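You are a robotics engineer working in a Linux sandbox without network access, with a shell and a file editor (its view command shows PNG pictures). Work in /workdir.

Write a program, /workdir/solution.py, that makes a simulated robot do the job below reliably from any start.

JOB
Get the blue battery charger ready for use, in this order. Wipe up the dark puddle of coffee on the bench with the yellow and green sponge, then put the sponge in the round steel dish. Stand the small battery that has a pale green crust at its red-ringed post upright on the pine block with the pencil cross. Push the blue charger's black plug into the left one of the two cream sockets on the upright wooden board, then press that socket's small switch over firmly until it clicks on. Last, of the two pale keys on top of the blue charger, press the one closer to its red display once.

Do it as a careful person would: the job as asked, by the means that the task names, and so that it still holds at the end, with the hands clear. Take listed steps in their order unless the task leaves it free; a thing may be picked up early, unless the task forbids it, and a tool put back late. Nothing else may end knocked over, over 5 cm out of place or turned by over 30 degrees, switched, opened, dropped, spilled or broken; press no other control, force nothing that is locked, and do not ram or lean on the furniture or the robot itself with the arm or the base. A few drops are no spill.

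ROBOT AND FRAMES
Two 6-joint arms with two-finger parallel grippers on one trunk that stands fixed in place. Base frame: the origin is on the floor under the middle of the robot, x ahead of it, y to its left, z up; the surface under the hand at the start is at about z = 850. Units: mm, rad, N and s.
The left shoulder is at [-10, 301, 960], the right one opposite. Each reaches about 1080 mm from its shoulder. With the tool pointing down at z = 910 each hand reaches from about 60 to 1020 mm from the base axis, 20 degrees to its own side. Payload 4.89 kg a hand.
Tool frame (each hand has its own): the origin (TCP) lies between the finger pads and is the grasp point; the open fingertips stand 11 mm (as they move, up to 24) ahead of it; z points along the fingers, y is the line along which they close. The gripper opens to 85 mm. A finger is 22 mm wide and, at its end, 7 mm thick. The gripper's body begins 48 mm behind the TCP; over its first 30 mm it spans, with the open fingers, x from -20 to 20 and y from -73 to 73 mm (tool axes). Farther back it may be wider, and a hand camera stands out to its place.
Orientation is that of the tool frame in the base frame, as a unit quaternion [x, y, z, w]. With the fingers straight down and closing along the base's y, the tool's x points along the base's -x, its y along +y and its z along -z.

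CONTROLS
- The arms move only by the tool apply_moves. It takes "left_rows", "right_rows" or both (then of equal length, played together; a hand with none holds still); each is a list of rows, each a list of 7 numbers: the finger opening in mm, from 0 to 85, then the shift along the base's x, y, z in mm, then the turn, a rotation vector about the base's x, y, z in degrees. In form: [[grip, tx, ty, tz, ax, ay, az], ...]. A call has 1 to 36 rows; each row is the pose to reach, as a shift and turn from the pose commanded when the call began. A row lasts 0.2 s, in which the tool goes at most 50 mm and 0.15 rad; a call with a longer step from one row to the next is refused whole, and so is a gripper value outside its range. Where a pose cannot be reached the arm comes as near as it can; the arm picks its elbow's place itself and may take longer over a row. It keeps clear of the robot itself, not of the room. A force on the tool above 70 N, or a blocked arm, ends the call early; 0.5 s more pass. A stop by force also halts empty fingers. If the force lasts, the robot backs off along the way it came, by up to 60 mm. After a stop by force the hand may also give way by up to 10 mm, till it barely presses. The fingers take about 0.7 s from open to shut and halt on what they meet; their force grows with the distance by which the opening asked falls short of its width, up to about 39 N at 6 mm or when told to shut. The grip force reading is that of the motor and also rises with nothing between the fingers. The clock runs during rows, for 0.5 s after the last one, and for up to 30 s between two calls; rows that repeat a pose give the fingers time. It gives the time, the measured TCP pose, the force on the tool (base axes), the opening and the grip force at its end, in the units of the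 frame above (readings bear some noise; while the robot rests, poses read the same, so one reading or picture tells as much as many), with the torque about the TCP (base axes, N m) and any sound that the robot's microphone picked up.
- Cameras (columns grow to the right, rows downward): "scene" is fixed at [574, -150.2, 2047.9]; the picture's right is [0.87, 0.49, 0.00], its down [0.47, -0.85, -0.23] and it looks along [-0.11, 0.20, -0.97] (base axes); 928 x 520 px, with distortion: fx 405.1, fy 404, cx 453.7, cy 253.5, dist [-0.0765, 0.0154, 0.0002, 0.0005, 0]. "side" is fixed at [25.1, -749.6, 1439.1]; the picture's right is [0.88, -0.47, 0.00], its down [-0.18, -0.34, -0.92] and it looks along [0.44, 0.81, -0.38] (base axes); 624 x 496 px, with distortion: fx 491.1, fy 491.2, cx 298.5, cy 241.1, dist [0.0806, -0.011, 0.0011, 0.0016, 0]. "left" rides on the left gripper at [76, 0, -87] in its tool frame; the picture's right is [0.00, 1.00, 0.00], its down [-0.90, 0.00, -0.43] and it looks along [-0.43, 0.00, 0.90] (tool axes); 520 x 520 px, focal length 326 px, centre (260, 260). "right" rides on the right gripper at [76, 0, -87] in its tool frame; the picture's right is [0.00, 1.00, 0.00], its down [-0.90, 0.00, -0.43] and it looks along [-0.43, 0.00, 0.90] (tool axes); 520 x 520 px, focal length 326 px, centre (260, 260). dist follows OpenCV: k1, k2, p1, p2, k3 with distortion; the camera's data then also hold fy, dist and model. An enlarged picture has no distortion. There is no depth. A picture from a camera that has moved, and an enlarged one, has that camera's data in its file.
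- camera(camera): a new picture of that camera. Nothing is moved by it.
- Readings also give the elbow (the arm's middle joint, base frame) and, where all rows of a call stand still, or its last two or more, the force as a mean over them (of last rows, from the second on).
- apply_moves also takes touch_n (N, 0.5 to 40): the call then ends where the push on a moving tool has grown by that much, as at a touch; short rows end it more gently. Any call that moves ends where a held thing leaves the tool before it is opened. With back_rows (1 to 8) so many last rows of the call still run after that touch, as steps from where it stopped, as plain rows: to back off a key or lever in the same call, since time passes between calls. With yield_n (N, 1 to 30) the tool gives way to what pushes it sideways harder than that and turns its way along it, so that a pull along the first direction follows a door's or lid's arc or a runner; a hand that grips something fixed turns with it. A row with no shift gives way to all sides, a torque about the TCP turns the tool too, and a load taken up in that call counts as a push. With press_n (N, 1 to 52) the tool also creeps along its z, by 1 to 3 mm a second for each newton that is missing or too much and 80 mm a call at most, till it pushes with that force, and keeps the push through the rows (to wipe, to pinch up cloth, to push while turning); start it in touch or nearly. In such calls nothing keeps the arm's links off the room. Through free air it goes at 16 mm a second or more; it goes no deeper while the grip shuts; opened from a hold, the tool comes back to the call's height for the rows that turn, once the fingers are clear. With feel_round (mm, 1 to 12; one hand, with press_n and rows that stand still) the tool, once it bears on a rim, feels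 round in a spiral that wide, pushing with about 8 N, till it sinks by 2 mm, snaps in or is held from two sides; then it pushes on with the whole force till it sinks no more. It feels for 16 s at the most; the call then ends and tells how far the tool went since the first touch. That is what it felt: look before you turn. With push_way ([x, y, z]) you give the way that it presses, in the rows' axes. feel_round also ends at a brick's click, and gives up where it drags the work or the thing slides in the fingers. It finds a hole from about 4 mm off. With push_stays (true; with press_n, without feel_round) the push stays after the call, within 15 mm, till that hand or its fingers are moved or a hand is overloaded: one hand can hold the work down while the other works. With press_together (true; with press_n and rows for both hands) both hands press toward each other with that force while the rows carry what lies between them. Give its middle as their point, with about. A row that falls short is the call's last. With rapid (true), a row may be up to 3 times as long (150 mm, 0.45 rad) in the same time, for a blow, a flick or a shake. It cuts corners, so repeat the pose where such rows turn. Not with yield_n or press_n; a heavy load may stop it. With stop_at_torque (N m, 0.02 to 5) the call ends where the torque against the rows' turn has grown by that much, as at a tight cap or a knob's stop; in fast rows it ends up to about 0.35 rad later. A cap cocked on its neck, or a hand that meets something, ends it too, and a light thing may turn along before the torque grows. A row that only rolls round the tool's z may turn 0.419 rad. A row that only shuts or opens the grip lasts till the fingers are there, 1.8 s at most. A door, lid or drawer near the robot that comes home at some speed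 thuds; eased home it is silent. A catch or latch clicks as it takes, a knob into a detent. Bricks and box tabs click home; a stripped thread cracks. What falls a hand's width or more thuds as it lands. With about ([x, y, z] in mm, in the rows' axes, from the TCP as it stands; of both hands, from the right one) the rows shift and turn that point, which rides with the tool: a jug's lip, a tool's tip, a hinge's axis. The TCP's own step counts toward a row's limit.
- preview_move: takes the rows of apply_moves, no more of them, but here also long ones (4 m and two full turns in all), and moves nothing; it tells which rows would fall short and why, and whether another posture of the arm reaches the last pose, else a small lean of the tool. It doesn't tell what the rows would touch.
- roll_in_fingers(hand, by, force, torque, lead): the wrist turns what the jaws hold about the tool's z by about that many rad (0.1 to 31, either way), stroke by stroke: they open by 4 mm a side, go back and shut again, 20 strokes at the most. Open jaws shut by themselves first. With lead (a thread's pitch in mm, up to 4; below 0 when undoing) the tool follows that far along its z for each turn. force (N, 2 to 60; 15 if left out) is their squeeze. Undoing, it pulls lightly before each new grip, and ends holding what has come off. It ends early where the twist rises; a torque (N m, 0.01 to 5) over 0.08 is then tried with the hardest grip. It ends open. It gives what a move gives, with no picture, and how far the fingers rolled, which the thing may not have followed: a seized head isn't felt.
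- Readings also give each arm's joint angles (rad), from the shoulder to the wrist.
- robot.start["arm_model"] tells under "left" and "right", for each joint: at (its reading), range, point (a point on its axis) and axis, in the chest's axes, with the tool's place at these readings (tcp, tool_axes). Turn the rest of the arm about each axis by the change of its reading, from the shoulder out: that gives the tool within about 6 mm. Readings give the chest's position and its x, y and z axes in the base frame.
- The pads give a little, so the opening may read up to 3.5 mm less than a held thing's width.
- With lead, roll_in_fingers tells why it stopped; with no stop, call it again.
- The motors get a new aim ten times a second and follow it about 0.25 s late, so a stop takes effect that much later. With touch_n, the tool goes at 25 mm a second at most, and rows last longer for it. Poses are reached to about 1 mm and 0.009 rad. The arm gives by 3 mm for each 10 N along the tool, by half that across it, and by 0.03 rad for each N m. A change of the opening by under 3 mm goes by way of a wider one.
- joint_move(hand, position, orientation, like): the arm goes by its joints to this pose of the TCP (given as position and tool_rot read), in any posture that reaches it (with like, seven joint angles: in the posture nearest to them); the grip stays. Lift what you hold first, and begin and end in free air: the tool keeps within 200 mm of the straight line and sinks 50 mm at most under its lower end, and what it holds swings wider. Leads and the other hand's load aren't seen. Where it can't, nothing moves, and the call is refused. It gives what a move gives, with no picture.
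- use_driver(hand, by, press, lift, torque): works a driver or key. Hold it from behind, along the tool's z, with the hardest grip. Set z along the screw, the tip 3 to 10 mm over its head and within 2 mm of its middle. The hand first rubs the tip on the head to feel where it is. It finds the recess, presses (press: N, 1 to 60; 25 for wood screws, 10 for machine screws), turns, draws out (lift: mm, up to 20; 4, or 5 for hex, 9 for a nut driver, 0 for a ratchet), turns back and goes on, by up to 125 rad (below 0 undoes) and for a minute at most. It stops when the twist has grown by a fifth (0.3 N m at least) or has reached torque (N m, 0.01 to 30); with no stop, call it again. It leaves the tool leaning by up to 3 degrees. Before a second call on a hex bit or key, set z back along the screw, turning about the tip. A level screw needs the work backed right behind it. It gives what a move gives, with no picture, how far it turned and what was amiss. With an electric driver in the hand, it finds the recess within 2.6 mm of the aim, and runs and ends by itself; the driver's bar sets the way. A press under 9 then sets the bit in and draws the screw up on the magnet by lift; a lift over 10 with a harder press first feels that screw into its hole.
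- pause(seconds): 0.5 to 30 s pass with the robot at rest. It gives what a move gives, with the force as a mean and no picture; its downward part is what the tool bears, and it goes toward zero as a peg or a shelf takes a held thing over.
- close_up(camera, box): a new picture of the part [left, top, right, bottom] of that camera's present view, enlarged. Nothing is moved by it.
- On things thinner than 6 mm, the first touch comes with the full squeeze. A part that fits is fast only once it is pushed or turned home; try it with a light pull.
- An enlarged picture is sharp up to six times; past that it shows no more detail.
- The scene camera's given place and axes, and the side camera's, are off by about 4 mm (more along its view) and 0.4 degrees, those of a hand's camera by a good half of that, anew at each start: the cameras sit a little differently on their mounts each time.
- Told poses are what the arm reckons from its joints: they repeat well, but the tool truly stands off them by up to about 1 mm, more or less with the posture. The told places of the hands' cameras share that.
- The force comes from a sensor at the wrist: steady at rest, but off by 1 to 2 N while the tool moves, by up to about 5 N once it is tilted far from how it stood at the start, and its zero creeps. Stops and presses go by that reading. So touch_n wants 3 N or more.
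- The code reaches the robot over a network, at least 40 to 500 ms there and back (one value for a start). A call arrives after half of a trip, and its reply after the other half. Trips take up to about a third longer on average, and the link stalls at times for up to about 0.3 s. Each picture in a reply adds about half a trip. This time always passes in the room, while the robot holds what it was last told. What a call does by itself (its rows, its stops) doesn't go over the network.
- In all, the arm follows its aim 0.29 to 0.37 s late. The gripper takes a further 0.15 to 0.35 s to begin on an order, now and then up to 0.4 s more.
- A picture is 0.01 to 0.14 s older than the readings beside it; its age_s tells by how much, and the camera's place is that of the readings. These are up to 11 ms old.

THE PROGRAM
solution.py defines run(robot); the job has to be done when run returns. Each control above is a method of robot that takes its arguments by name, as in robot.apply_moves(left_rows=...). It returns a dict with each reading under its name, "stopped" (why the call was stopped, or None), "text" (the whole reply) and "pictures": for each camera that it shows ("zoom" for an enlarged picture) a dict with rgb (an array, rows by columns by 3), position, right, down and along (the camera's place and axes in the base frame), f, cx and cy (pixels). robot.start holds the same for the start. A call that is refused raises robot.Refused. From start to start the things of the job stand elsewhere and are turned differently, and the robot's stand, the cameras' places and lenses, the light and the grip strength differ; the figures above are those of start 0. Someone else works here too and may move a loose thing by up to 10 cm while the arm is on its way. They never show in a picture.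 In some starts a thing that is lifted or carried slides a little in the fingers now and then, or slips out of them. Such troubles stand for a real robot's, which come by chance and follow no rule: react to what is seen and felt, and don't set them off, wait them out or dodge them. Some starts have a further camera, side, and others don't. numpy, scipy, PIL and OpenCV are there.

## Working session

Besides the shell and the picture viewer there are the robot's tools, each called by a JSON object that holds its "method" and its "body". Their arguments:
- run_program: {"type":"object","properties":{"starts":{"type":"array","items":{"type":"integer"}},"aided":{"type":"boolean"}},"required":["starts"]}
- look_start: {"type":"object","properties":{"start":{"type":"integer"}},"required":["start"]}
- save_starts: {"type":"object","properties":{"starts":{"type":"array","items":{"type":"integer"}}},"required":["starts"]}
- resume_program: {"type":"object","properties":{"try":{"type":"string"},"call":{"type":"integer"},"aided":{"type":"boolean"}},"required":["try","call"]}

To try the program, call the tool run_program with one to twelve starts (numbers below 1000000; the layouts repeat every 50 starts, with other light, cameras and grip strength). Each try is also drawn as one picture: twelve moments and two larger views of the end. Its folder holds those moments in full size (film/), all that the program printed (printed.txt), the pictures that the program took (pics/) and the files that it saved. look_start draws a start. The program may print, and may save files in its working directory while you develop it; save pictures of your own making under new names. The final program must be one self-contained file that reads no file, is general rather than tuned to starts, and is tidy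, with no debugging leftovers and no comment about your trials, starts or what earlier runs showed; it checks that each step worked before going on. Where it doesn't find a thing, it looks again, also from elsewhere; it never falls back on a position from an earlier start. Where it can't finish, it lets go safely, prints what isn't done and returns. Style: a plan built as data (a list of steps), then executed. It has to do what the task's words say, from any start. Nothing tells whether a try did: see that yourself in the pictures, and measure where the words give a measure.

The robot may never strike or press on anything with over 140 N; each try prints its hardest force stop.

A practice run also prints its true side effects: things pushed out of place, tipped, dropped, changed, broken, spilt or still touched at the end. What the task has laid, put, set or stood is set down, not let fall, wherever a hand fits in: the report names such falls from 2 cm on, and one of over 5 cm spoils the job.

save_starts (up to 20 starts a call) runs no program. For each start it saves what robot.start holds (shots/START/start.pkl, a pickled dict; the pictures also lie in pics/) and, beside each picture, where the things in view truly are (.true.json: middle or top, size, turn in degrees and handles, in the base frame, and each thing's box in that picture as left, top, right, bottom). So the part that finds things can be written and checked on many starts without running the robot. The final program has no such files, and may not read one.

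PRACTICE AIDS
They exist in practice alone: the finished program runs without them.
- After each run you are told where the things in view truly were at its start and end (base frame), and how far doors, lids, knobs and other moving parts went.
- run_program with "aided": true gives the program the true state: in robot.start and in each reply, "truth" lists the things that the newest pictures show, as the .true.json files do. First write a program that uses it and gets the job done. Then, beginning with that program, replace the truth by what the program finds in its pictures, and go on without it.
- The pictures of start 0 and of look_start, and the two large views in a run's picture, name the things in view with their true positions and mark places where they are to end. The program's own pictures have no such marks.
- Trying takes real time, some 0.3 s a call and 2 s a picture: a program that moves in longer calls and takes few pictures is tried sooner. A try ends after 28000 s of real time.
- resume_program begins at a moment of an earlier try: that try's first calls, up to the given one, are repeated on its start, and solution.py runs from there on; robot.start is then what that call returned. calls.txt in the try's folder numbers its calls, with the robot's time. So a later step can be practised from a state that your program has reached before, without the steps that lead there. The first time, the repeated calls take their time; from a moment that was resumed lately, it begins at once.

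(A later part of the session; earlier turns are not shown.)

{"method": "run_program", "body": {"starts": [21,23,26,30,31,32,33,34,35,36,37,38]}}

```text
start 21: the program ran to its end; ended at 366 s after 173 calls; force stops 0; side effects: none; picture: runs/019_start21/film.png
truly, at the start (base frame, mm): sponge middle [324.0, 118.0, 866.0]; steel parts dish middle [353.0, 423.0, 871.0], turned -17.0 degrees; gate battery middle [497.0, -296.0, 897.0], turned -145.0 degrees; marked pine block middle [353.0, -31.0, 867.0], turned 13.0 degrees; blue charger plug middle [496.0, -39.0, 871.0], turned 179.0 degrees; inner bench outlet middle [648.0, -300.0, 1003.0], turned -90.0 degrees; inner bench outlet switch middle [625.0, -295.0, 1033.0], turned to 0.0 degrees (shut 0.0, open 48.0); rate key middle [781.0, 224.0, 940.0], slid to -0.0 (shut 0.0, open 2.0)
truly, at the end (base frame, mm): sponge middle [356.0, 425.0, 880.0]; steel parts dish middle [353.0, 423.0, 871.0], turned -17.0 degrees; gate battery middle [352.0, -31.0, 932.0], turned -167.0 degrees; marked pine block middle [353.0, -31.0, 867.0], turned 13.0 degrees; blue charger plug middle [626.0, -300.0, 979.0], turned -90.0 degrees; inner bench outlet middle [648.0, -300.0, 1003.0], turned -90.0 degrees; inner bench outlet switch middle [625.0, -305.0, 1033.0], turned to 48.0 degrees (shut 0.0, open 48.0); rate key middle [781.0, 224.0, 940.0], slid to -0.0 (shut 0.0, open 2.0); spray bottle trigger middle [275.0, -723.0, 1075.0], turned to -0.0 degrees (shut 0.0, open 20.0); outer bench outlet switch middle [625.0, -395.0, 1033.0], turned to 0.0 degrees (shut 0.0, open 48.0); alarm battery middle [510.0, -550.0, 897.0], turned -98.0 degrees; wire brush middle [400.0, -550.0, 870.0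], turned -85.0 degrees; cartridge fuse middle [384.0, -295.0, 857.0], turned -105.0 degrees
truly, parts that move: inner bench outlet switch turns from 0 (shut) to 48 (open) degrees: 0 at the start, 0 to 48 on the way, 48 at the end; rate key slides from 0 (shut) to 2 (open) mm: -0 at the start, -0 to -0 on the way, -0 at the end; outer bench outlet switch turns from 0 (shut) to 48 (open) degrees: 0 at the start, 0 to 0 on the way, 0 at the end; start key slides from 0 (shut) to 2 (open) mm: -0 at the start, -0 to -0 on the way, -0 at the end; blue charger black clamp lever turns from 0 (shut) to 28 (open) degrees: -0 at the start, -0 to -0 on the way, -0 at the end; blue charger red clamp lever turns from 0 (shut) to 28 (open) degrees: -0 at the start, -0 to -0 on the way, -0 at the end; drill trigger slides from 0 (shut) to 7 (open) mm: -0 at the start, -0 to -0 on the way, -0 at the end; drill chuck turns from 0 (shut) to 360 (open) degrees: 0 at the start, 0 to 0 on the way, 0 at the end
Trying to stand the battery on the block: the fingers met something on their way round the battery.
Trying to push the plug into the left socket: the plug had to be drawn clear first.
The job is done.

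start 23: the program ran to its end; ended at 396 s after 191 calls; force stops 0; side effects: none; picture: runs/019_start23/film.png
truly, at the start (base frame, mm): sponge middle [348.0, 174.0, 866.0]; steel parts dish middle [353.0, 451.0, 871.0], turned -158.0 degrees; gate battery middle [527.0, -264.0, 897.0], turned 74.0 degrees; marked pine block middle [433.0, -70.0, 867.0], turned 178.0 degrees; blue charger plug middle [635.0, -94.0, 871.0], turned 14.0 degrees; inner bench outlet middle [698.0, -250.0, 1003.0], turned -90.0 degrees; inner bench outlet switch middle [675.0, -245.0, 1033.0], turned to 0.0 degrees (shut 0.0, open 48.0); rate key middle [831.0, 274.0, 940.0], slid to -0.0 (shut 0.0, open 2.0); cartridge fuse middle [434.0, -170.0, 857.0], turned -80.0 degrees; cartridge fuse middle [434.0, -245.0, 857.0], turned -105.0 degrees
truly, at the end (base frame, mm): sponge middle [353.0, 451.0, 880.0]; steel parts dish middle [353.0, 451.0, 871.0], turned -158.0 degrees; gate battery middle [431.0, -70.0, 932.0], turned -2.0 degrees; marked pine block middle [433.0, -70.0, 867.0], turned 178.0 degrees; blue charger plug middle [676.0, -250.0, 979.0], turned -90.0 degrees; inner bench outlet middle [698.0, -250.0, 1003.0], turned -90.0 degrees; inner bench outlet switch middle [675.0, -255.0, 1033.0], turned to 48.0 degrees (shut 0.0, open 48.0); rate key middle [831.0, 274.0, 940.0], slid to -0.0 (shut 0.0, open 2.0); outer bench outlet switch middle [675.0, -345.0, 1033.0], turned to 0.0 degrees (shut 0.0, open 48.0); wire brush middle [450.0, -500.0, 870.0], turned -85.0 degrees; alarm battery middle [560.0, -500.0, 897.0], turned -98.0 degrees; degreaser spray middle [325.0, -710.0, 985.0], turned -90.0 degrees; cartridge fuse middle [434.0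, -245.0, 857.0], turned -105.0 degrees
truly, parts that move: inner bench outlet switch turns from 0 (shut) to 48 (open) degrees: 0 at the start, 0 to 48 on the way, 48 at the end; rate key slides from 0 (shut) to 2 (open) mm: -0 at the start, -0 to -0 on the way, -0 at the end; outer bench outlet switch turns from 0 (shut) to 48 (open) degrees: 0 at the start, 0 to 0 on the way, 0 at the end; start key slides from 0 (shut) to 2 (open) mm: -0 at the start, -0 to -0 on the way, -0 at the end; blue charger black clamp lever turns from 0 (shut) to 28 (open) degrees: -0 at the start, -0 to -0 on the way, -0 at the end; blue charger red clamp lever turns from 0 (shut) to 28 (open) degrees: -0 at the start, -0 to -0 on the way, -0 at the end; drill chuck turns from 0 (shut) to 360 (open) degrees: 0 at the start, 0 to 0 on the way, 0 at the end; multimeter dial turns from 0 (shut) to 180 (open) degrees: 0 at the start, 0 to 0 on the way, 0 at the end
Trying to put the sponge in the dish: the dish does not stay in its place.
Trying to push the plug into the left socket: the plug has turned too far in the fingers.
The job is done.

start 26: the program ran to its end; ended at 318 s after 137 calls; force stops 0; side effects: none; picture: runs/019_start26/film.png
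truly, at the start (base frame, mm): sponge middle [480.0, 341.0, 866.0]; steel parts dish middle [291.0, 534.0, 871.0], turned 159.0 degrees; gate battery middle [465.0, -136.0, 897.0], turned -88.0 degrees; marked pine block middle [308.0, 92.0, 867.0], turned 86.0 degrees; blue charger plug middle [575.0, 73.0, 871.0], turned 132.0 degrees; inner bench outlet middle [648.0, -200.0, 1003.0], turned -90.0 degrees; inner bench outlet switch middle [625.0, -195.0, 1033.0], turned to 0.0 degrees (shut 0.0, open 48.0); rate key middle [781.0, 324.0, 940.0], slid to -0.0 (shut 0.0, open 2.0); cartridge fuse middle [384.0, -120.0, 857.0], turned -80.0 degrees; outer bench outlet switch middle [625.0, -295.0, 1033.0], turned to 0.0 degrees (shut 0.0, open 48.0); cartridge fuse middle [384.0, -195.0, 857.0], turned -105.0 degrees; wood chip middle [543.0, 5.0, 852.0], turned -120.0 degrees
truly, at the end (base frame, mm): sponge middle [295.0, 534.0, 880.0]; steel parts dish middle [291.0, 534.0, 871.0], turned 159.0 degrees; gate battery middle [311.0, 89.0, 932.0], turned -94.0 degrees; marked pine block middle [308.0, 92.0, 867.0], turned 86.0 degrees; blue charger plug middle [626.0, -200.0, 979.0], turned -90.0 degrees; inner bench outlet middle [648.0, -200.0, 1003.0], turned -90.0 degrees; inner bench outlet switch middle [625.0, -205.0, 1033.0], turned to 48.0 degrees (shut 0.0, open 48.0); rate key middle [781.0, 324.0, 940.0], slid to -0.0 (shut 0.0, open 2.0); spray bottle trigger middle [275.0, -623.0, 1075.0], turned to -0.0 degrees (shut 0.0, open 20.0); outer bench outlet switch middle [625.0, -295.0, 1033.0], turned to 0.0 degrees (shut 0.0, open 48.0); wire brush middle [400.0, -450.0, 870.0], turned -85.0 degrees; alarm battery middle [510.0, -450.0, 897.0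], turned -98.0 degrees; degreaser spray middle [275.0, -660.0, 985.0], turned -90.0 degrees
truly, parts that move: inner bench outlet switch turns from 0 (shut) to 48 (open) degrees: 0 at the start, 0 to 48 on the way, 48 at the end; rate key slides from 0 (shut) to 2 (open) mm: -0 at the start, -0 to -0 on the way, -0 at the end; outer bench outlet switch turns from 0 (shut) to 48 (open) degrees: 0 at the start, 0 to 0 on the way, 0 at the end; drill trigger slides from 0 (shut) to 7 (open) mm: -0 at the start, -0 to -0 on the way, -0 at the end; start key slides from 0 (shut) to 2 (open) mm: -0 at the start, -0 to -0 on the way, -0 at the end; blue charger black clamp lever turns from 0 (shut) to 28 (open) degrees: -0 at the start, -0 to -0 on the way, -0 at the end; multimeter dial turns from 0 (shut) to 180 (open) degrees: 0 at the start, 0 to 0 on the way, 0 at the end; blue charger red clamp lever turns from 0 (shut) to 28 (open) degrees: -0 at the start, -0 to -0 on the way, -0 at the end
The job is done.

start 30: the program ran to its end; ended at 377 s after 162 calls; force stops 0; side effects: none; picture: runs/019_start30/film.png
truly, at the start (base frame, mm): sponge middle [430.0, -40.0, 866.0]; steel parts dish middle [350.0, 349.0, 871.0], turned -100.0 degrees; gate battery middle [487.0, -370.0, 897.0], turned -1.0 degrees; marked pine block middle [299.0, -109.0, 867.0], turned -89.0 degrees; blue charger plug middle [525.0, -165.0, 873.0], turned -8.0 degrees; inner bench outlet middle [648.0, -300.0, 1003.0], turned -90.0 degrees; inner bench outlet switch middle [625.0, -295.0, 1033.0], turned to 0.0 degrees (shut 0.0, open 48.0); rate key middle [781.0, 224.0, 940.0], slid to -0.0 (shut 0.0, open 2.0)
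truly, at the end (base frame, mm): sponge middle [353.0, 348.0, 880.0]; steel parts dish middle [350.0, 349.0, 871.0], turned -100.0 degrees; gate battery middle [304.0, -108.0, 932.0], turned -89.0 degrees; marked pine block middle [299.0, -109.0, 867.0], turned -89.0 degrees; blue charger plug middle [626.0, -300.0, 979.0], turned -90.0 degrees; inner bench outlet middle [648.0, -300.0, 1003.0], turned -90.0 degrees; inner bench outlet switch middle [625.0, -305.0, 1033.0], turned to 48.0 degrees (shut 0.0, open 48.0); rate key middle [781.0, 224.0, 940.0], slid to -0.0 (shut 0.0, open 2.0); spray bottle trigger middle [275.0, -723.0, 1075.0], turned to -0.0 degrees (shut 0.0, open 20.0); outer bench outlet switch middle [625.0, -395.0, 1033.0], turned to 0.0 degrees (shut 0.0, open 48.0); alarm battery middle [510.0, -550.0, 897.0], turned -98.0 degrees; wire brush middle [400.0, -550.0, 870.0], turned -85.0 degrees; cartridge fuse middle [384.0, -295.0, 857.0], turned -105.0 degrees
truly, parts that move: inner bench outlet switch turns from 0 (shut) to 48 (open) degrees: 0 at the start, 0 to 48 on the way, 48 at the end; rate key slides from 0 (shut) to 2 (open) mm: -0 at the start, -0 to -0 on the way, -0 at the end; outer bench outlet switch turns from 0 (shut) to 48 (open) degrees: 0 at the start, 0 to 0 on the way, 0 at the end; start key slides from 0 (shut) to 2 (open) mm: -0 at the start, -0 to -0 on the way, -0 at the end; blue charger black clamp lever turns from 0 (shut) to 28 (open) degrees: -0 at the start, -0 to -0 on the way, -0 at the end; spray bottle trigger turns from 0 (shut) to 20 (open) degrees: -0 at the start, -0 to -0 on the way, -0 at the end; blue charger red clamp lever turns from 0 (shut) to 28 (open) degrees: -0 at the start, -0 to -0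 on the way, -0 at the end; drill trigger slides from 0 (shut) to 7 (open) mm: -0 at the start, -0 to -0 on the way, -0 at the end
Trying to stand the battery on the block: the block is no longer where it was.
The job is done.

start 31: the program ran to its end; ended at 393 s after 181 calls; force stops 0; side effects: none; picture: runs/019_start31/film.png
truly, at the start (base frame, mm): sponge middle [297.0, 287.0, 866.0]; steel parts dish middle [461.0, 303.0, 871.0], turned -84.0 degrees; gate battery middle [490.0, -199.0, 897.0], turned 83.0 degrees; marked pine block middle [364.0, -57.0, 867.0], turned 2.0 degrees; blue charger plug middle [579.0, 29.0, 871.0], turned -169.0 degrees; inner bench outlet middle [648.0, -250.0, 1003.0], turned -90.0 degrees; inner bench outlet switch middle [625.0, -245.0, 1033.0], turned to 0.0 degrees (shut 0.0, open 48.0); rate key middle [781.0, 274.0, 940.0], slid to -0.0 (shut 0.0, open 2.0); outer bench outlet switch middle [625.0, -345.0, 1033.0], turned to 0.0 degrees (shut 0.0, open 48.0); blue charger mains cord middle [657.0, 166.0, 904.0]
truly, at the end (base frame, mm): sponge middle [468.0, 300.0, 880.0]; steel parts dish middle [461.0, 303.0, 871.0], turned -84.0 degrees; gate battery middle [363.0, -59.0, 932.0], turned 2.0 degrees; marked pine block middle [364.0, -57.0, 867.0], turned 2.0 degrees; blue charger plug middle [625.0, -250.0, 979.0], turned -91.0 degrees; inner bench outlet middle [648.0, -250.0, 1003.0], turned -90.0 degrees; inner bench outlet switch middle [625.0, -255.0, 1033.0], turned to 48.0 degrees (shut 0.0, open 48.0); rate key middle [781.0, 274.0, 940.0], slid to -0.0 (shut 0.0, open 2.0); spray bottle trigger middle [275.0, -673.0, 1075.0], turned to -0.0 degrees (shut 0.0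, open 20.0); outer bench outlet switch middle [625.0, -345.0, 1033.0], turned to 0.0 degrees (shut 0.0, open 48.0); wire brush middle [400.0, -500.0, 870.0], turned -85.0 degrees; alarm battery middle [510.0, -500.0, 897.0], turned -98.0 degrees; degreaser spray middle [275.0, -710.0, 985.0], turned -90.0 degrees; cartridge fuse middle [384.0, -245.0, 857.0], turned -105.0 degrees
truly, parts that move: inner bench outlet switch turns from 0 (shut) to 48 (open) degrees: 0 at the start, 0 to 48 on the way, 48 at the end; rate key slides from 0 (shut) to 2 (open) mm: -0 at the start, -0 to -0 on the way, -0 at the end; outer bench outlet switch turns from 0 (shut) to 48 (open) degrees: 0 at the start, 0 to 0 on the way, 0 at the end; start key slides from 0 (shut) to 2 (open) mm: -0 at the start, -0 to -0 on the way, -0 at the end; blue charger black clamp lever turns from 0 (shut) to 28 (open) degrees: -0 at the start, -0 to -0 on the way, -0 at the end; blue charger red clamp lever turns from 0 (shut) to 28 (open) degrees: -0 at the start, -0 to -0 on the way, -0 at the end; multimeter dial turns from 0 (shut) to 180 (open) degrees: 0 at the start, 0 to 0 on the way, 0 at the end; drill trigger slides from 0 (shut) to 7 (open) mm: -0 at the start, -0 to -0 on the way, -0 at the end
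Trying to stand the battery on the block: the fingers met something on their way round the battery.
Trying to stand the battery on the block: the right hand was stopped on its way: stopped in row 6 (right hand): the held thing left the tool; the commanded pose is now the measured one.
The job is done.

start 32: the program ran to its end; ended at 1446 s after 569 calls; force stops 0; side effects: alarm battery tipped; fuse was pushed out of place; picture: runs/019_start32/film.png
truly, at the start (base frame, mm): sponge middle [324.0, 104.0, 866.0]; steel parts dish middle [426.0, 328.0, 871.0], turned 119.0 degrees; gate battery middle [493.0, -256.0, 897.0], turned 36.0 degrees; marked pine block middle [415.0, -57.0, 867.0], turned -178.0 degrees; blue charger plug middle [572.0, 13.0, 875.0], turned -97.0 degrees; inner bench outlet middle [648.0, -300.0, 1003.0], turned -90.0 degrees; inner bench outlet switch middle [625.0, -295.0, 1033.0], turned to 0.0 degrees (shut 0.0, open 48.0); rate key middle [781.0, 224.0, 940.0], slid to -0.0 (shut 0.0, open 2.0)
truly, at the end (base frame, mm): sponge middle [428.0, 329.0, 880.0]; steel parts dish middle [426.0, 328.0, 871.0], turned 119.0 degrees; gate battery middle [426.0, -187.0, 890.0], turned -2.0 degrees; marked pine block middle [364.0, 37.0, 867.0], turned -127.0 degrees; blue charger plug middle [562.0, 2.0, 874.0], turned 170.0 degrees; inner bench outlet middle [648.0, -300.0, 1003.0], turned -90.0 degrees; inner bench outlet switch middle [625.0, -295.0, 1033.0], turned to 0.0 degrees (shut 0.0, open 48.0); rate key middle [781.0, 224.0, 940.0], slid to -0.0 (shut 0.0, open 2.0); spray bottle trigger middle [275.0, -723.0, 1075.0], turned to -0.0 degrees (shut 0.0, open 20.0); outer bench outlet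 switch middle [625.0, -395.0, 1033.0], turned to 0.0 degrees (shut 0.0, open 48.0); alarm battery middle [510.0, -550.0, 897.0], turned -98.0 degrees; wire brush middle [400.0, -550.0, 870.0], turned -85.0 degrees; cartridge fuse middle [384.0, -295.0, 857.0], turned -105.0 degrees; cartridge fuse middle [362.0, -225.0, 857.0], turned -66.0 degrees
truly, parts that move: inner bench outlet switch turns from 0 (shut) to 48 (open) degrees: 0 at the start, 0 to 0 on the way, 0 at the end; rate key slides from 0 (shut) to 2 (open) mm: -0 at the start, -0 to -0 on the way, -0 at the end; outer bench outlet switch turns from 0 (shut) to 48 (open) degrees: 0 at the start, 0 to 0 on the way, 0 at the end; start key slides from 0 (shut) to 2 (open) mm: -0 at the start, -0 to -0 on the way, -0 at the end; blue charger black clamp lever turns from 0 (shut) to 28 (open) degrees: -0 at the start, -0 to -0 on the way, -0 at the end; blue charger red clamp lever turns from 0 (shut) to 28 (open) degrees: -0 at the start, -0 to -0 on the way, -0 at the end; multimeter dial turns from 0 (shut) to 180 (open) degrees: 0 at the start, 0 to 0 on the way, 0 at the end; spray bottle trigger turns from 0 (shut) to 20 (open) degrees: -0 at the start, -0 to -0 on the way, -0 at the end
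Trying to push the plug into the left socket: the plug has turned too far in the fingers.
Trying to push the plug into the left socket: the pins did not go into the slots.
Trying to push the plug into the left socket: the plug has turned too far in the fingers.
Trying to push the plug into the left socket: the plug had to be drawn clear first.
Trying to push the plug into the left socket: the plug had to be drawn clear first.
Trying to push the plug into the left socket: the plug has turned too far in the fingers.
Trying to push the plug into the left socket: the plug has turned too far in the fingers.
Trying to push the plug into the left socket: the pins did not go into the slots.
Trying to push the plug into the left socket: the plug has turned too far in the fingers.
Trying to push the plug into the left socket: the pins did not go into the slots.
Trying to push the plug into the left socket: the plug has turned too far in the fingers.
Trying to push the plug into the left socket: the pins did not go into the slots.
Not done: push the plug into the left socket; switch the socket on; press the key nearer the display; take the hands clear.

start 33: the program ran to its end; ended at 439 s after 183 calls; force stops 0; side effects: none; picture: runs/019_start33/film.png
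truly, at the start (base frame, mm): sponge middle [433.0, 173.0, 866.0]; steel parts dish middle [401.0, 360.0, 871.0], turned 40.0 degrees; gate battery middle [556.0, -280.0, 897.0], turned 172.0 degrees; marked pine block middle [380.0, -23.0, 867.0], turned 25.0 degrees; blue charger plug middle [541.0, -60.0, 871.0], turned -125.0 degrees; inner bench outlet middle [698.0, -250.0, 1003.0], turned -90.0 degrees; inner bench outlet switch middle [675.0, -245.0, 1033.0], turned to 0.0 degrees (shut 0.0, open 48.0); rate key middle [831.0, 274.0, 940.0], slid to -0.0 (shut 0.0, open 2.0)
truly, at the end (base frame, mm): sponge middle [404.0, 358.0, 880.0]; steel parts dish middle [401.0, 360.0, 871.0], turned 40.0 degrees; gate battery middle [589.0, -366.0, 897.0], turned 174.0 degrees; marked pine block middle [380.0, -23.0, 867.0], turned 25.0 degrees; blue charger plug middle [541.0, -60.0, 871.0], turned -125.0 degrees; inner bench outlet middle [698.0, -250.0, 1003.0], turned -90.0 degrees; inner bench outlet switch middle [675.0, -245.0, 1033.0], turned to 0.0 degrees (shut 0.0, open 48.0); rate key middle [831.0, 274.0, 940.0], slid to -0.0 (shut 0.0, open 2.0); spray bottle trigger middle [325.0, -673.0, 1075.0], turned to -0.0 degrees (shut 0.0, open 20.0); outer bench outlet switch middle [675.0, -345.0, 1033.0], turned to 0.0 degrees (shut 0.0, open 48.0); wire brush middle [450.0, -500.0, 870.0], turned -85.0 degrees; alarm battery middle [560.0, -500.0, 897.0], turned -98.0 degrees; degreaser spray middle [325.0, -710.0, 985.0], turned -90.0 degrees; cartridge fuse middle [434.0, -245.0, 857.0], turned -105.0 degrees
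truly, parts that move: inner bench outlet switch turns from 0 (shut) to 48 (open) degrees: 0 at the start, 0 to 0 on the way, 0 at the end; rate key slides from 0 (shut) to 2 (open) mm: -0 at the start, -0 to -0 on the way, -0 at the end; outer bench outlet switch turns from 0 (shut) to 48 (open) degrees: 0 at the start, 0 to 0 on the way, 0 at the end; start key slides from 0 (shut) to 2 (open) mm: -0 at the start, -0 to -0 on the way, -0 at the end; blue charger black clamp lever turns from 0 (shut) to 28 (open) degrees: -0 at the start, -0 to -0 on the way, -0 at the end; blue charger red clamp lever turns from 0 (shut) to 28 (open) degrees: -0 at the start, -0 to -0 on the way, -0 at the end; drill trigger slides from 0 (shut) to 7 (open) mm: -0 at the start, -0 to -0 on the way, -0 at the end; bench grinder wheels turns from 0 (shut) to 180 (open) degrees: 0 at the start, 0 to 0 on the way, 0 at the end
Trying to stand the battery on the block: the fingers met something on their way round the battery.
Trying to stand the battery on the block: there is no room for the hand at the battery.
Trying to stand the battery on the block: there is no room for the hand at the battery.
Trying to stand the battery on the block: there is no room for the hand at the battery.
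Trying to stand the battery on the block: there is no room for the hand at the battery.
Trying to stand the battery on the block: there is no room for the hand at the battery.
Trying to stand the battery on the block: there is no room for the hand at the battery.
Trying to stand the battery on the block: there is no room for the hand at the battery.
Not done: stand the battery on the block; push the plug into the left socket; switch the socket on; press the key nearer the display; take the hands clear.

start 34: the program ran to its end; ended at 352 s after 152 calls; force stops 0; side effects: none; picture: runs/019_start34/film.png
truly, at the start (base frame, mm): sponge middle [276.0, 154.0, 866.0]; steel parts dish middle [291.0, 431.0, 871.0], turned 84.0 degrees; gate battery middle [499.0, -315.0, 897.0], turned -96.0 degrees; marked pine block middle [279.0, -35.0, 867.0], turned -109.0 degrees; blue charger plug middle [569.0, -113.0, 871.0], turned -22.0 degrees; inner bench outlet middle [648.0, -250.0, 1003.0], turned -90.0 degrees; inner bench outlet switch middle [625.0, -245.0, 1033.0], turned to 0.0 degrees (shut 0.0, open 48.0); rate key middle [781.0, 274.0, 940.0], slid to -0.0 (shut 0.0, open 2.0); outer bench outlet switch middle [625.0, -345.0, 1033.0], turned to 0.0 degrees (shut 0.0, open 48.0)
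truly, at the end (base frame, mm): sponge middle [297.0, 434.0, 880.0]; steel parts dish middle [291.0, 431.0, 871.0], turned 84.0 degrees; gate battery middle [277.0, -37.0, 932.0], turned -109.0 degrees; marked pine block middle [279.0, -35.0, 867.0], turned -109.0 degrees; blue charger plug middle [626.0, -250.0, 979.0], turned -90.0 degrees; inner bench outlet middle [648.0, -250.0, 1003.0], turned -90.0 degrees; inner bench outlet switch middle [625.0, -255.0, 1033.0], turned to 48.0 degrees (shut 0.0, open 48.0); rate key middle [781.0, 274.0, 940.0], slid to -0.0 (shut 0.0, open 2.0); outer bench outlet switch middle [625.0, -345.0, 1033.0], turned to 0.0 degrees (shut 0.0, open 48.0); wire brush middle [400.0, -500.0, 870.0], turned -85.0 degrees; alarm battery middle [510.0, -500.0, 897.0], turned -98.0 degrees; degreaser spray middle [275.0, -710.0, 985.0], turned -90.0 degrees; cartridge fuse middle [384.0, -245.0, 857.0], turned -105.0 degrees
truly, parts that move: inner bench outlet switch turns from 0 (shut) to 48 (open) degrees: 0 at the start, 0 to 48 on the way, 48 at the end; rate key slides from 0 (shut) to 2 (open) mm: -0 at the start, -0 to -0 on the way, -0 at the end; outer bench outlet switch turns from 0 (shut) to 48 (open) degrees: 0 at the start, 0 to 0 on the way, 0 at the end; drill trigger slides from 0 (shut) to 7 (open) mm: -0 at the start, -0 to -0 on the way, -0 at the end; start key slides from 0 (shut) to 2 (open) mm: -0 at the start, -0 to -0 on the way, -0 at the end; blue charger black clamp lever turns from 0 (shut) to 28 (open) degrees: -0 at the start, -0 to -0 on the way, -0 at the end; blue charger red clamp lever turns from 0 (shut) to 28 (open) degrees: -0 at the start, -0 to -0 on the way, -0 at the end; drill chuck turns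 from 0 (shut) to 360 (open) degrees: 0 at the start, 0 to 0 on the way, 0 at the end
The job is done.

start 35: the program ran to its end; ended at 379 s after 165 calls; force stops 0; side effects: none; picture: runs/019_start35/film.png
truly, at the start (base frame, mm): sponge middle [371.0, 232.0, 866.0]; steel parts dish middle [335.0, 429.0, 871.0], turned 148.0 degrees; gate battery middle [471.0, -217.0, 897.0], turned 86.0 degrees; marked pine block middle [379.0, 68.0, 867.0], turned -80.0 degrees; blue charger plug middle [521.0, 46.0, 871.0], turned 93.0 degrees; inner bench outlet middle [648.0, -200.0, 1003.0], turned -90.0 degrees; inner bench outlet switch middle [625.0, -195.0, 1033.0], turned to 0.0 degrees (shut 0.0, open 48.0); rate key middle [781.0, 324.0, 940.0], slid to -0.0 (shut 0.0, open 2.0); outer bench outlet switch middle [625.0, -295.0, 1033.0], turned to 0.0 degrees (shut 0.0, open 48.0); cartridge fuse middle [384.0, -120.0, 857.0], turned -80.0 degrees; cartridge fuse middle [384.0, -195.0, 857.0], turned -105.0 degrees
truly, at the end (base frame, mm): sponge middle [336.0, 427.0, 880.0]; steel parts dish middle [335.0, 429.0, 871.0], turned 148.0 degrees; gate battery middle [380.0, 66.0, 932.0], turned 100.0 degrees; marked pine block middle [379.0, 68.0, 867.0], turned -80.0 degrees; blue charger plug middle [626.0, -200.0, 979.0], turned -90.0 degrees; inner bench outlet middle [648.0, -200.0, 1003.0], turned -90.0 degrees; inner bench outlet switch middle [625.0, -205.0, 1033.0], turned to 48.0 degrees (shut 0.0, open 48.0); rate key middle [781.0, 324.0, 940.0], slid to -0.0 (shut 0.0, open 2.0); spray bottle trigger middle [275.0, -623.0, 1075.0], turned to -0.0 degrees (shut 0.0, open 20.0); outer bench outlet switch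 middle [625.0, -295.0, 1033.0], turned to 0.0 degrees (shut 0.0, open 48.0); wire brush middle [400.0, -450.0, 870.0], turned -85.0 degrees; alarm battery middle [510.0, -450.0, 897.0], turned -98.0 degrees; degreaser spray middle [275.0, -660.0, 985.0], turned -90.0 degrees
truly, parts that move: inner bench outlet switch turns from 0 (shut) to 48 (open) degrees: 0 at the start, 0 to 48 on the way, 48 at the end; rate key slides from 0 (shut) to 2 (open) mm: -0 at the start, -0 to -0 on the way, -0 at the end; outer bench outlet switch turns from 0 (shut) to 48 (open) degrees: 0 at the start, 0 to 0 on the way, 0 at the end; spray bottle trigger turns from 0 (shut) to 20 (open) degrees: -0 at the start, -0 to -0 on the way, -0 at the end; start key slides from 0 (shut) to 2 (open) mm: -0 at the start, -0 to -0 on the way, -0 at the end; blue charger black clamp lever turns from 0 (shut) to 28 (open) degrees: -0 at the start, -0 to -0 on the way, -0 at the end; blue charger red clamp lever turns from 0 (shut) to 28 (open) degrees: -0 at the start, -0 to -0 on the way, -0 at the end; drill trigger slides from 0 (shut) to 7 (open) mm: -0 at the start, -0 to -0 on the way, -0 at the end
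Trying to stand the battery on the block: the battery does not hang well in the fingers.
The job is done.

start 36: the program ran to its end; ended at 348 s after 146 calls; force stops 0; side effects: none; picture: runs/019_start36/film.png
truly, at the start (base frame, mm): sponge middle [462.0, -13.0, 866.0]; steel parts dish middle [418.0, 408.0, 871.0], turned -50.0 degrees; gate battery middle [472.0, -197.0, 897.0], turned -97.0 degrees; marked pine block middle [327.0, 33.0, 867.0], turned -85.0 degrees; blue charger plug middle [579.0, 7.0, 872.0], turned -40.0 degrees; inner bench outlet middle [648.0, -250.0, 1003.0], turned -90.0 degrees; inner bench outlet switch middle [625.0, -245.0, 1033.0], turned to 0.0 degrees (shut 0.0, open 48.0); rate key middle [781.0, 274.0, 940.0], slid to -0.0 (shut 0.0, open 2.0); outer bench outlet switch middle [625.0, -345.0, 1033.0], turned to 0.0 degrees (shut 0.0, open 48.0)
truly, at the end (base frame, mm): sponge middle [419.0, 406.0, 880.0]; steel parts dish middle [418.0, 408.0, 871.0], turned -50.0 degrees; gate battery middle [326.0, 29.0, 932.0], turned -85.0 degrees; marked pine block middle [327.0, 33.0, 867.0], turned -85.0 degrees; blue charger plug middle [626.0, -250.0, 979.0], turned -90.0 degrees; inner bench outlet middle [648.0, -250.0, 1003.0], turned -90.0 degrees; inner bench outlet switch middle [625.0, -255.0, 1033.0], turned to 48.0 degrees (shut 0.0, open 48.0); rate key middle [781.0, 274.0, 940.0], slid to -0.0 (shut 0.0, open 2.0); spray bottle trigger middle [275.0, -673.0, 1075.0], turned to -0.0 degrees (shut 0.0, open 20.0); outer bench outlet switch middle [625.0, -345.0, 1033.0], turned to 0.0 degrees (shut 0.0, open 48.0); wire brush middle [400.0, -500.0, 870.0], turned -85.0 degrees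; alarm battery middle [510.0, -500.0, 897.0], turned -98.0 degrees; degreaser spray middle [275.0, -710.0, 985.0], turned -90.0 degrees; cartridge fuse middle [384.0, -245.0, 857.0], turned -105.0 degrees
truly, parts that move: inner bench outlet switch turns from 0 (shut) to 48 (open) degrees: 0 at the start, 0 to 48 on the way, 48 at the end; rate key slides from 0 (shut) to 2 (open) mm: -0 at the start, -0 to -0 on the way, -0 at the end; outer bench outlet switch turns from 0 (shut) to 48 (open) degrees: 0 at the start, 0 to 0 on the way, 0 at the end; start key slides from 0 (shut) to 2 (open) mm: -0 at the start, -0 to -0 on the way, -0 at the end; blue charger black clamp lever turns from 0 (shut) to 28 (open) degrees: -0 at the start, -0 to -0 on the way, -0 at the end; spray bottle trigger turns from 0 (shut) to 20 (open) degrees: -0 at the start, -0 to -0 on the way, -0 at the end; blue charger red clamp lever turns from 0 (shut) to 28 (open) degrees: -0 at the start, -0 to -0 on the way, -0 at the end; multimeter dial turns from 0 (shut) to 180 (open) degrees: 0 at the start, 0 to 0 on the way, 0 at the end
The job is done.

start 37: the program ran to its end; ended at 289 s after 136 calls; force stops 0; side effects: none; picture: runs/019_start37/film.png
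truly, at the start (base frame, mm): sponge middle [286.0, 131.0, 866.0]; steel parts dish middle [383.0, 386.0, 871.0], turned 158.0 degrees; gate battery middle [472.0, -228.0, 897.0], turned 95.0 degrees; marked pine block middle [351.0, -51.0, 867.0], turned 157.0 degrees; blue charger plug middle [552.0, 14.0, 871.0], turned 103.0 degrees; inner bench outlet middle [648.0, -250.0, 1003.0], turned -90.0 degrees; inner bench outlet switch middle [625.0, -245.0, 1033.0], turned to 0.0 degrees (shut 0.0, open 48.0); rate key middle [781.0, 274.0, 940.0], slid to -0.0 (shut 0.0, open 2.0); outer bench outlet switch middle [625.0, -345.0, 1033.0], turned to 0.0 degrees (shut 0.0, open 48.0)
truly, at the end (base frame, mm): sponge middle [385.0, 386.0, 880.0]; steel parts dish middle [383.0, 386.0, 871.0], turned 158.0 degrees; gate battery middle [355.0, -52.0, 932.0], turned 158.0 degrees; marked pine block middle [351.0, -51.0, 867.0], turned 157.0 degrees; blue charger plug middle [626.0, -250.0, 979.0], turned -90.0 degrees; inner bench outlet middle [648.0, -250.0, 1003.0], turned -90.0 degrees; inner bench outlet switch middle [625.0, -255.0, 1033.0], turned to 48.0 degrees (shut 0.0, open 48.0); rate key middle [781.0, 274.0, 940.0], slid to -0.0 (shut 0.0, open 2.0); outer bench outlet switch middle [625.0, -345.0, 1033.0], turned to 0.0 degrees (shut 0.0, open 48.0); wire brush middle [400.0, -500.0, 870.0], turned -85.0 degrees; alarm battery middle [510.0, -500.0, 897.0], turned -98.0 degrees; degreaser spray middle [275.0, -710.0, 985.0], turned -90.0 degrees; cartridge fuse middle [384.0, -245.0, 857.0], turned -105.0 degrees
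truly, parts that move: inner bench outlet switch turns from 0 (shut) to 48 (open) degrees: 0 at the start, 0 to 48 on the way, 48 at the end; rate key slides from 0 (shut) to 2 (open) mm: -0 at the start, -0 to -0 on the way, -0 at the end; outer bench outlet switch turns from 0 (shut) to 48 (open) degrees: 0 at the start, 0 to 0 on the way, 0 at the end; start key slides from 0 (shut) to 2 (open) mm: -0 at the start, -0 to -0 on the way, -0 at the end; blue charger black clamp lever turns from 0 (shut) to 28 (open) degrees: -0 at the start, -0 to -0 on the way, -0 at the end; blue charger red clamp lever turns from 0 (shut) to 28 (open) degrees: -0 at the start, -0 to -0 on the way, -0 at the end; multimeter dial turns from 0 (shut) to 180 (open) degrees: 0 at the start, 0 to 0 on the way, 0 at the end; spray bottle trigger turns from 0 (shut) to 20 (open) degrees: -0 at the start, -0 to -0 on the way, -0 at the end
The job is done.

start 38: the program ran to its end; ended at 320 s after 129 calls; force stops 0; side effects: none; picture: runs/019_start38/film.png
truly, at the start (base frame, mm): sponge middle [319.0, 238.0, 866.0]; steel parts dish middle [349.0, 449.0, 871.0], turned 104.0 degrees; gate battery middle [486.0, -182.0, 897.0], turned -108.0 degrees; marked pine block middle [308.0, -2.0, 867.0], turned -13.0 degrees; blue charger plug middle [486.0, -14.0, 871.0], turned 6.0 degrees; inner bench outlet middle [648.0, -250.0, 1003.0], turned -90.0 degrees; inner bench outlet switch middle [625.0, -245.0, 1033.0], turned to 0.0 degrees (shut 0.0, open 48.0); rate key middle [781.0, 274.0, 940.0], slid to -0.0 (shut 0.0, open 2.0)
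truly, at the end (base frame, mm): sponge middle [353.0, 448.0, 880.0]; steel parts dish middle [349.0, 449.0, 871.0], turned 104.0 degrees; gate battery middle [306.0, -2.0, 932.0], turned 167.0 degrees; marked pine block middle [308.0, -2.0, 867.0], turned -13.0 degrees; blue charger plug middle [626.0, -250.0, 979.0], turned -90.0 degrees; inner bench outlet middle [648.0, -250.0, 1003.0], turned -90.0 degrees; inner bench outlet switch middle [625.0, -255.0, 1033.0], turned to 48.0 degrees (shut 0.0, open 48.0); rate key middle [781.0, 274.0, 940.0], slid to -0.0 (shut 0.0, open 2.0); outer bench outlet switch middle [625.0, -345.0, 1033.0], turned to 0.0 degrees (shut 0.0, open 48.0); wire brush middle [400.0, -500.0, 870.0], turned -85.0 degrees; alarm battery middle [510.0, -500.0, 897.0], turned -98.0 degrees; degreaser spray middle [275.0, -710.0, 985.0], turned -90.0 degrees; cartridge fuse middle [384.0, -245.0, 857.0], turned -105.0 degrees
truly, parts that move: inner bench outlet switch turns from 0 (shut) to 48 (open) degrees: 0 at the start, 0 to 48 on the way, 48 at the end; rate key slides from 0 (shut) to 2 (open) mm: -0 at the start, -0 to -0 on the way, -0 at the end; outer bench outlet switch turns from 0 (shut) to 48 (open) degrees: 0 at the start, 0 to 0 on the way, 0 at the end; start key slides from 0 (shut) to 2 (open) mm: -0 at the start, -0 to -0 on the way, -0 at the end; blue charger black clamp lever turns from 0 (shut) to 28 (open) degrees: -0 at the start, -0 to -0 on the way, -0 at the end; blue charger red clamp lever turns from 0 (shut) to 28 (open) degrees: -0 at the start, -0 to -0 on the way, -0 at the end; drill chuck turns from 0 (shut) to 360 (open) degrees: 0 at the start, 0 to 0 on the way, 0 at the end; spray bottle trigger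 turns from 0 (shut) to 20 (open) degrees: -0 at the start, -0 to -0 on the way, -0 at the end
The job is done.
```

```bash
cd /workdir; awk '/STATE plug_in/{p=1} p' runs/019_start32/log.txt | grep -v "pic " | grep -v "view_along\|set_grip" | cut -c1-215 | sed 's/ < plug_in//; s/T\[[^]]*\]//' | head -90
```

```text
   # STATE plug_in call 63 t 146.7
64 t151.0 r [553.8, -247.3, 1035.5] F[1.2, -3.1, -1.3]  o85.1/0.0  travel_to_any < measure_socket  
66 t153.9 r [553.4, -357.3, 1035.7] F[1.7, -2.8, -1.6]  o85.1/0.0  travel_to_any < measure_socket  
   # STATE take_plug call 68 t 153.9
69 t158.6 r [578.8, 8.9, 1120.2] F[0.0, -0.6, 0.1]  o85.1/0.0  travel_to_any < measure_lying_plug < take_plug  
   # fit 0.82 [0.86 0.82 0.65] [576.83  12.84 870.78] z [-0.27  0.21 -0.94] x [-0.96  0.06  0.28] vs first guess 169.33 [ -7.02   1.91 -19.73] off [0.84 0.66 1.27]
77 t180.0 r [339.6, -419.6, 1260.0] F[0.5, 0.4, -0.5]  o85.1/0.1  park < take_plug  
78 t184.3 l [543.0, 18.6, 982.7] F[-0.3, 0.1, 0.9]  o85.1/0.0  grasp_plug < take_plug  
   # SHIFT [-0.52  1.75 -0.45]
81 t188.9 l [544.7, 17.9, 945.6] F[-0.4, -0.2, 0.6]  o32.6/0.1  grasp_plug < take_plug  
82 t192.3 l [546.8, 14.6, 907.5] F[0.0, 0.0, 1.3]  o32.6/0.0 {'touch_n': 6.0} feel < grasp_plug < take_plug  
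84 t198.0 l [546.5, 14.8, 1042.4] F[0.0, 0.5, -0.6]  o12.9/27.7  rise < take_plug  
   # STATE hand_over call 84 t 198.0
85 t202.6 l [524.9, -24.0, 1023.6] F[-0.8, 0.5, 1.6]  o12.9/28.1  hand_over  
   # fit 0.74 [0.81 0.63 0.61] [ 545.07  -68.46 1011.15] z [ 0.18 -0.32 -0.93] x [-0.44  0.82 -0.36] vs first guess 2.39 [ 0.16 -3.08 -0.4 ] off [1.09 1.78 0.12]
91 t217.8 r [556.6, -91.8, 1105.3] F[-0.6, 0.1, 0.0]  o85.1/0.1  grasp_plug < hand_over  
   # SHIFT [-0.82 -0.32 -0.02]
94 t222.2 r [550.6, -81.4, 1070.9] F[-0.3, 0.0, 0.5]  o54.0/0.0  grasp_plug < hand_over  
95 t225.5 r [545.2, -71.5, 1034.3] F[-0.6, 0.1, 0.0]  o54.0/0.1 {'touch_n': 6.0} feel < grasp_plug < hand_over  
98 t232.3 l [515.4, 36.3, 1089.6] F[-1.3, -0.6, 1.6]  o31.8/0.0  plug_in  
100 t238.7 l [360.1, 440.0, 1260.0] F[0.5, -0.7, 0.5]  o85.1/0.0  park  
   # STATE insert_plug call 100 t 238.7
101 t244.0 r [563.1, -300.1, 997.5] F[1.4, -2.1, -1.5]  o36.3/27.4  line_up < insert_plug  
   # fit 0.8 [0.86 0.84 0.5 ] [ 582.17 -300.02  986.04] z [ 0.98  0.   -0.2 ] x [-0.2  -0.03 -0.98] vs first guess 11.46 [-1.5   0.07 -0.18] off [2.08 2.3  1.89 0.19]
109 t261.2 l [359.6, 439.4, 1259.9] F[0.0, 0.0, 0.1]  o85.1/0.0  park < make_way < line_up < insert_plug  
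110 t263.4 r [562.4, -301.4, 993.7] F[1.1, -3.1, -1.9]  o36.3/27.8  line_up < insert_plug  
   # fit 0.73 [0.76 0.85 0.45] [ 583.86 -301.11  986.1 ] z [ 0.99 -0.   -0.1 ] x [-0.1  -0.   -0.99] vs first guess 5.98 [ 0.48  0.09 -0.18] off [1.87 2.21 1.73 0.18]
118 t280.4 l [359.7, 438.9, 1260.2] F[0.5, -0.5, 0.7]  o85.1/0.1  park < make_way < line_up < insert_plug  
119 t281.9 r [561.5, -301.0, 991.8] F[1.1, -3.7, -1.8]  o36.3/27.5  line_up < insert_plug  
   # fit 0.73 [0.76 0.82 0.48] [ 584.65 -300.81  986.24] z [ 1.   -0.01 -0.1 ] x [-0.1  0.  -1. ] vs first guess 5.6 [ 1.02 -0.24 -0.24] off [1.92 1.67 1.33 0.21]
127 t298.7 l [360.0, 439.4, 1260.0] F[0.1, -0.4, 0.6]  o85.1/0.0  park < put_back < line_up < insert_plug  
128 t303.5 r [586.1, 9.1, 936.4] F[-1.6, 0.2, 0.7]  o34.0/27.8  travel_to_any < put_back < line_up < insert_plug  
129 t307.0 r [587.0, 9.2, 896.4] F[-1.1, 2.0, 1.9]  o34.0/27.9 {'touch_n': 4.0} feel < set_down < put_back < line_up < insert_plug STOP stopped in row 14 (right hand): the force on the 
131 t311.3 r [633.8, -13.2, 968.6] F[-2.2, 1.3, 0.1]  o64.8/0.0  set_down < put_back < line_up < insert_plug  
   # Trying to push the plug into the left socket: the plug has turned too far in the fingers.
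133 t315.4 r [633.6, -13.3, 969.3] F[-2.1, 1.2, 0.2]  o84.7/0.1 {'seconds': 1.0} recover  
135 t319.2 r [670.7, -30.2, 1025.9] F[-2.2, 1.5, -0.1]  o84.7/0.0  recover  
   # STATE take_plug call 136 t 320.7
137 t323.4 r [577.9, 14.2, 1119.8] F[0.4, -0.2, -0.4]  o84.7/0.0  travel_to_any < measure_lying_plug < take_plug  
   # fit 0.77 [0.73 0.83 0.83] [593.07  10.5  869.59] z [ 0.09 -0.57 -0.82] x [-0.98  0.11 -0.19] vs first guess 147.2 [  4.22  -6.46 -23.42] off [1.59 0.63 1.41]
145 t342.7 r [340.0, -419.3, 1259.4] F[0.6, 0.1, -0.3]  o84.7/0.0  park < take_plug  
146 t347.0 l [531.3, 53.6, 954.1] F[-0.8, 0.8, 1.8]  o85.1/0.0  grasp_plug < take_plug  
   # SHIFT [ 0.18  2.45 -1.1 ]
149 t352.1 l [544.3, 42.5, 920.4] F[-0.9, 0.2, 2.1]  o31.4/0.0  grasp_plug < take_plug  
150 t355.4 l [554.8, 29.3, 886.4] F[-1.4, 0.4, 2.8]  o31.4/0.1 {'touch_n': 6.0} feel < grasp_plug < take_plug  
152 t361.1 l [555.0, 29.2, 1021.4] F[-0.9, 0.4, 0.7]  o12.9/27.4  rise < take_plug  
   # STATE hand_over call 152 t 361.1
153 t365.0 l [528.4, -25.4, 1024.3] F[0.0, 0.5, 1.6]  o12.9/27.7  hand_over  
   # fit 0.66 [0.67 0.55 0.73] [ 544.53  -66.98 1011.43] z [-0.13 -0.48 -0.87] x [-0.46  0.81 -0.37] vs first guess 1.81 [-0.4  -1.27  0.26] off [1.47 1.88 0.18]
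159 t380.7 r [586.8, -99.2, 1093.3] F[-2.2, 0.9, 0.3]  o84.7/0.0  grasp_plug < hand_over  
   # SHIFT [-0.73 -0.34  0.27]
162 t385.1 r [569.5, -84.9, 1063.9] F[-1.6, 0.4, 0.5]  o54.0/0.0  grasp_plug < hand_over  
163 t388.4 r [553.6, -70.4, 1033.5] F[-1.9, 0.8, 0.8]  o54.0/0.1 {'touch_n': 6.0} feel < grasp_plug < hand_over  
166 t395.4 l [512.3, 17.9, 1102.3] F[-1.3, -0.2, 1.3]  o31.4/0.0  plug_in  
168 t401.6 l [359.8, 439.6, 1259.8] F[0.1, -0.8, 0.0]  o85.1/0.1  park  
   # STATE insert_plug call 168 t 401.6
169 t407.3 r [564.5, -299.9, 1000.1] F[1.4, -1.8, -1.2]  o36.3/28.0  line_up < insert_plug  
   # fit 0.78 [0.8  0.89 0.58] [ 583.07 -299.8   985.13] z [ 0.99 -0.01 -0.11] x [-0.11 -0.02 -0.99] vs first guess 6.54 [-0.31  0.49 -0.44] off [1.01 1.06 0.97 0.24]
177 t424.1 l [359.7, 438.9, 1260.0] F[0.3, -0.4, 0.0]  o85.1/0.0  park < make_way < line_up < insert_plug  
178 t425.7 r [563.6, -301.7, 999.3] F[0.9, -2.0, -1.2]  o36.3/28.5  line_up < insert_plug  
   # fit 0.76 [0.82 0.88 0.35] [ 585.77 -301.23  984.76] z [ 0.99  0.01 -0.14] x [-0.14 -0.   -0.99] vs first guess 8.17 [ 2.1   0.06 -1.65] off [0.7  0.81 1.81 0.09]
186 t442.6 l [360.0, 439.8, 1259.7] F[0.5, -0.3, 0.4]  o85.1/0.2  park < make_way < line_up < insert_plug  
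187 t444.2 r [559.2, -300.5, 997.9] F[1.8, -2.7, -1.7]  o36.3/27.6  line_up < insert_plug  
   # fit 0.78 [0.81 0.9  0.5 ] [ 581.26 -299.66  987.54] z [ 1.    0.04 -0.07] x [-0.07  0.   -1.  ] vs first guess 4.48 [-1.99  0.44  0.8 ] off [1.62 1.65 1.02 0.14]
   # AIM [ 630.89 -300.27  986.28]
195 t458.8 r [586.9, -299.9, 994.7] F[0.8, -2.8, -1.8]  o36.3/27.6  ease_pins_in < insert_plug  
196 t459.9 r [588.4, -300.6, 995.1] F[0.8, -2.9, -1.7]  o36.3/27.5  ease_pins_in < insert_plug  
197 t461.0 r [589.3, -299.7, 996.2] F[-0.7, -2.7, -1.7]  o36.3/27.8  ease_pins_in < insert_plug  
198 t462.1 r [589.6, -299.8, 995.6] F[-5.8, -3.8, -0.9]  o36.3/27.7  ease_pins_in < insert_plug  
199 t472.9 r [594.6, -299.2, 995.4] F[0.9, -2.9, -1.7]  o36.3/27.6 {'press_n': 16.0, 'push_way': [1, 0, 0], 'feel_round': 2.0} push < ease_pins_in < insert_plug STOP stopped in row 10 (
   TEXT t: 472.9 | the right tool went since the first touch: [5.1, 0.5, -0.3] | stopped in row 10 (right hand): it sank and bears again, or is held from two sides; the commanded pose is now the measured one
200 t475.8 r [594.8, -299.1, 995.4] F[-15.7, -3.1, -1.7]  o36.3/28.2 {'press_n': 16.0, 'push_way': [1, 0, 0]} push < ease_pins_in < insert_plug  
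201 t478.7 r [594.9, -299.0, 995.4] F[-22.5, -3.5, -1.9]  o36.3/27.7 {'press_n': 22.0, 'push_way': [1, 0, 0]} push < ease_pins_in < insert_plug  
   # DEPTH False
202 t481.6 r [570.3, -299.5, 994.9] F[2.4, -2.7, -1.6]  o36.3/27.6  insert_plug  
   # Trying to push the plug into the left socket: the pins did not go into the slots.
203 t483.3 r [570.4, -299.5, 994.9] F[2.2, -2.6, -1.8]  o36.3/27.9 {'seconds': 1.0} recover  
   # STATE insert_plug call 204 t 484.8
205 t490.0 l [360.0, 439.9, 1259.8] F[0.2, -0.2, 0.3]  o85.1/0.0  park < make_way < line_up < insert_plug  
206 t491.3 r [560.9, -300.3, 994.8] F[2.2, -2.8, -1.8]  o36.3/27.7  line_up < insert_plug  
   # fit 0.41 [0.53 0.2  0.16] [ 583.28 -295.73  989.37] z [0.86 0.51 0.02] x [ 0.04 -0.02 -1.  ] vs first guess 30.81 [-0.31  4.76  3.5 ] off [1.5  1.06 0.75 0.09]
   # fit 0.71 [0.76 0.74 0.44] [ 581.64 -300.62  981.24] z [ 0.54  0.02 -0.84] x [-0.84  0.04 -0.54] vs first guess 57.0 [ 2.21 -0.4   0.99] off [1.29 1.29 1.35 0.13]
214 t509.2 l [359.5, 439.6, 1259.8] F[0.4, 0.0, -0.1]  o85.1/0.1  park < put_back < line_up < insert_plug  
215 t517.2 r [581.7, 27.1, 929.9] F[1.5, -1.3, -0.4]  o36.3/27.5  travel_to_any < put_back < line_up < insert_plug  
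216 t520.9 r [581.9, 26.9, 885.5] F[1.6, -1.1, 1.1]  o36.3/27.7 {'touch_n': 4.0} feel < set_down < put_back < line_up < insert_plug STOP stopped in row 15 (right hand): the force on the 
218 t525.3 r [542.8, 80.3, 947.4] F[1.5, -1.1, -0.7]  o64.8/0.0  set_down < put_back < line_up < insert_plug  
   # Trying to push the plug into the left socket: the plug has turned too far in the fingers.
220 t529.0 r [542.8, 80.3, 947.4] F[1.3, -1.4, -0.9]  o84.7/0.2 {'seconds': 1.0} recover  
   # STATE take_plug call 222 t 532.0
223 t535.0 r [594.1, 12.8, 1120.1] F[0.4, 0.2, -0.8]  o84.7/0.0  travel_to_any < measure_lying_plug < take_plug  
```

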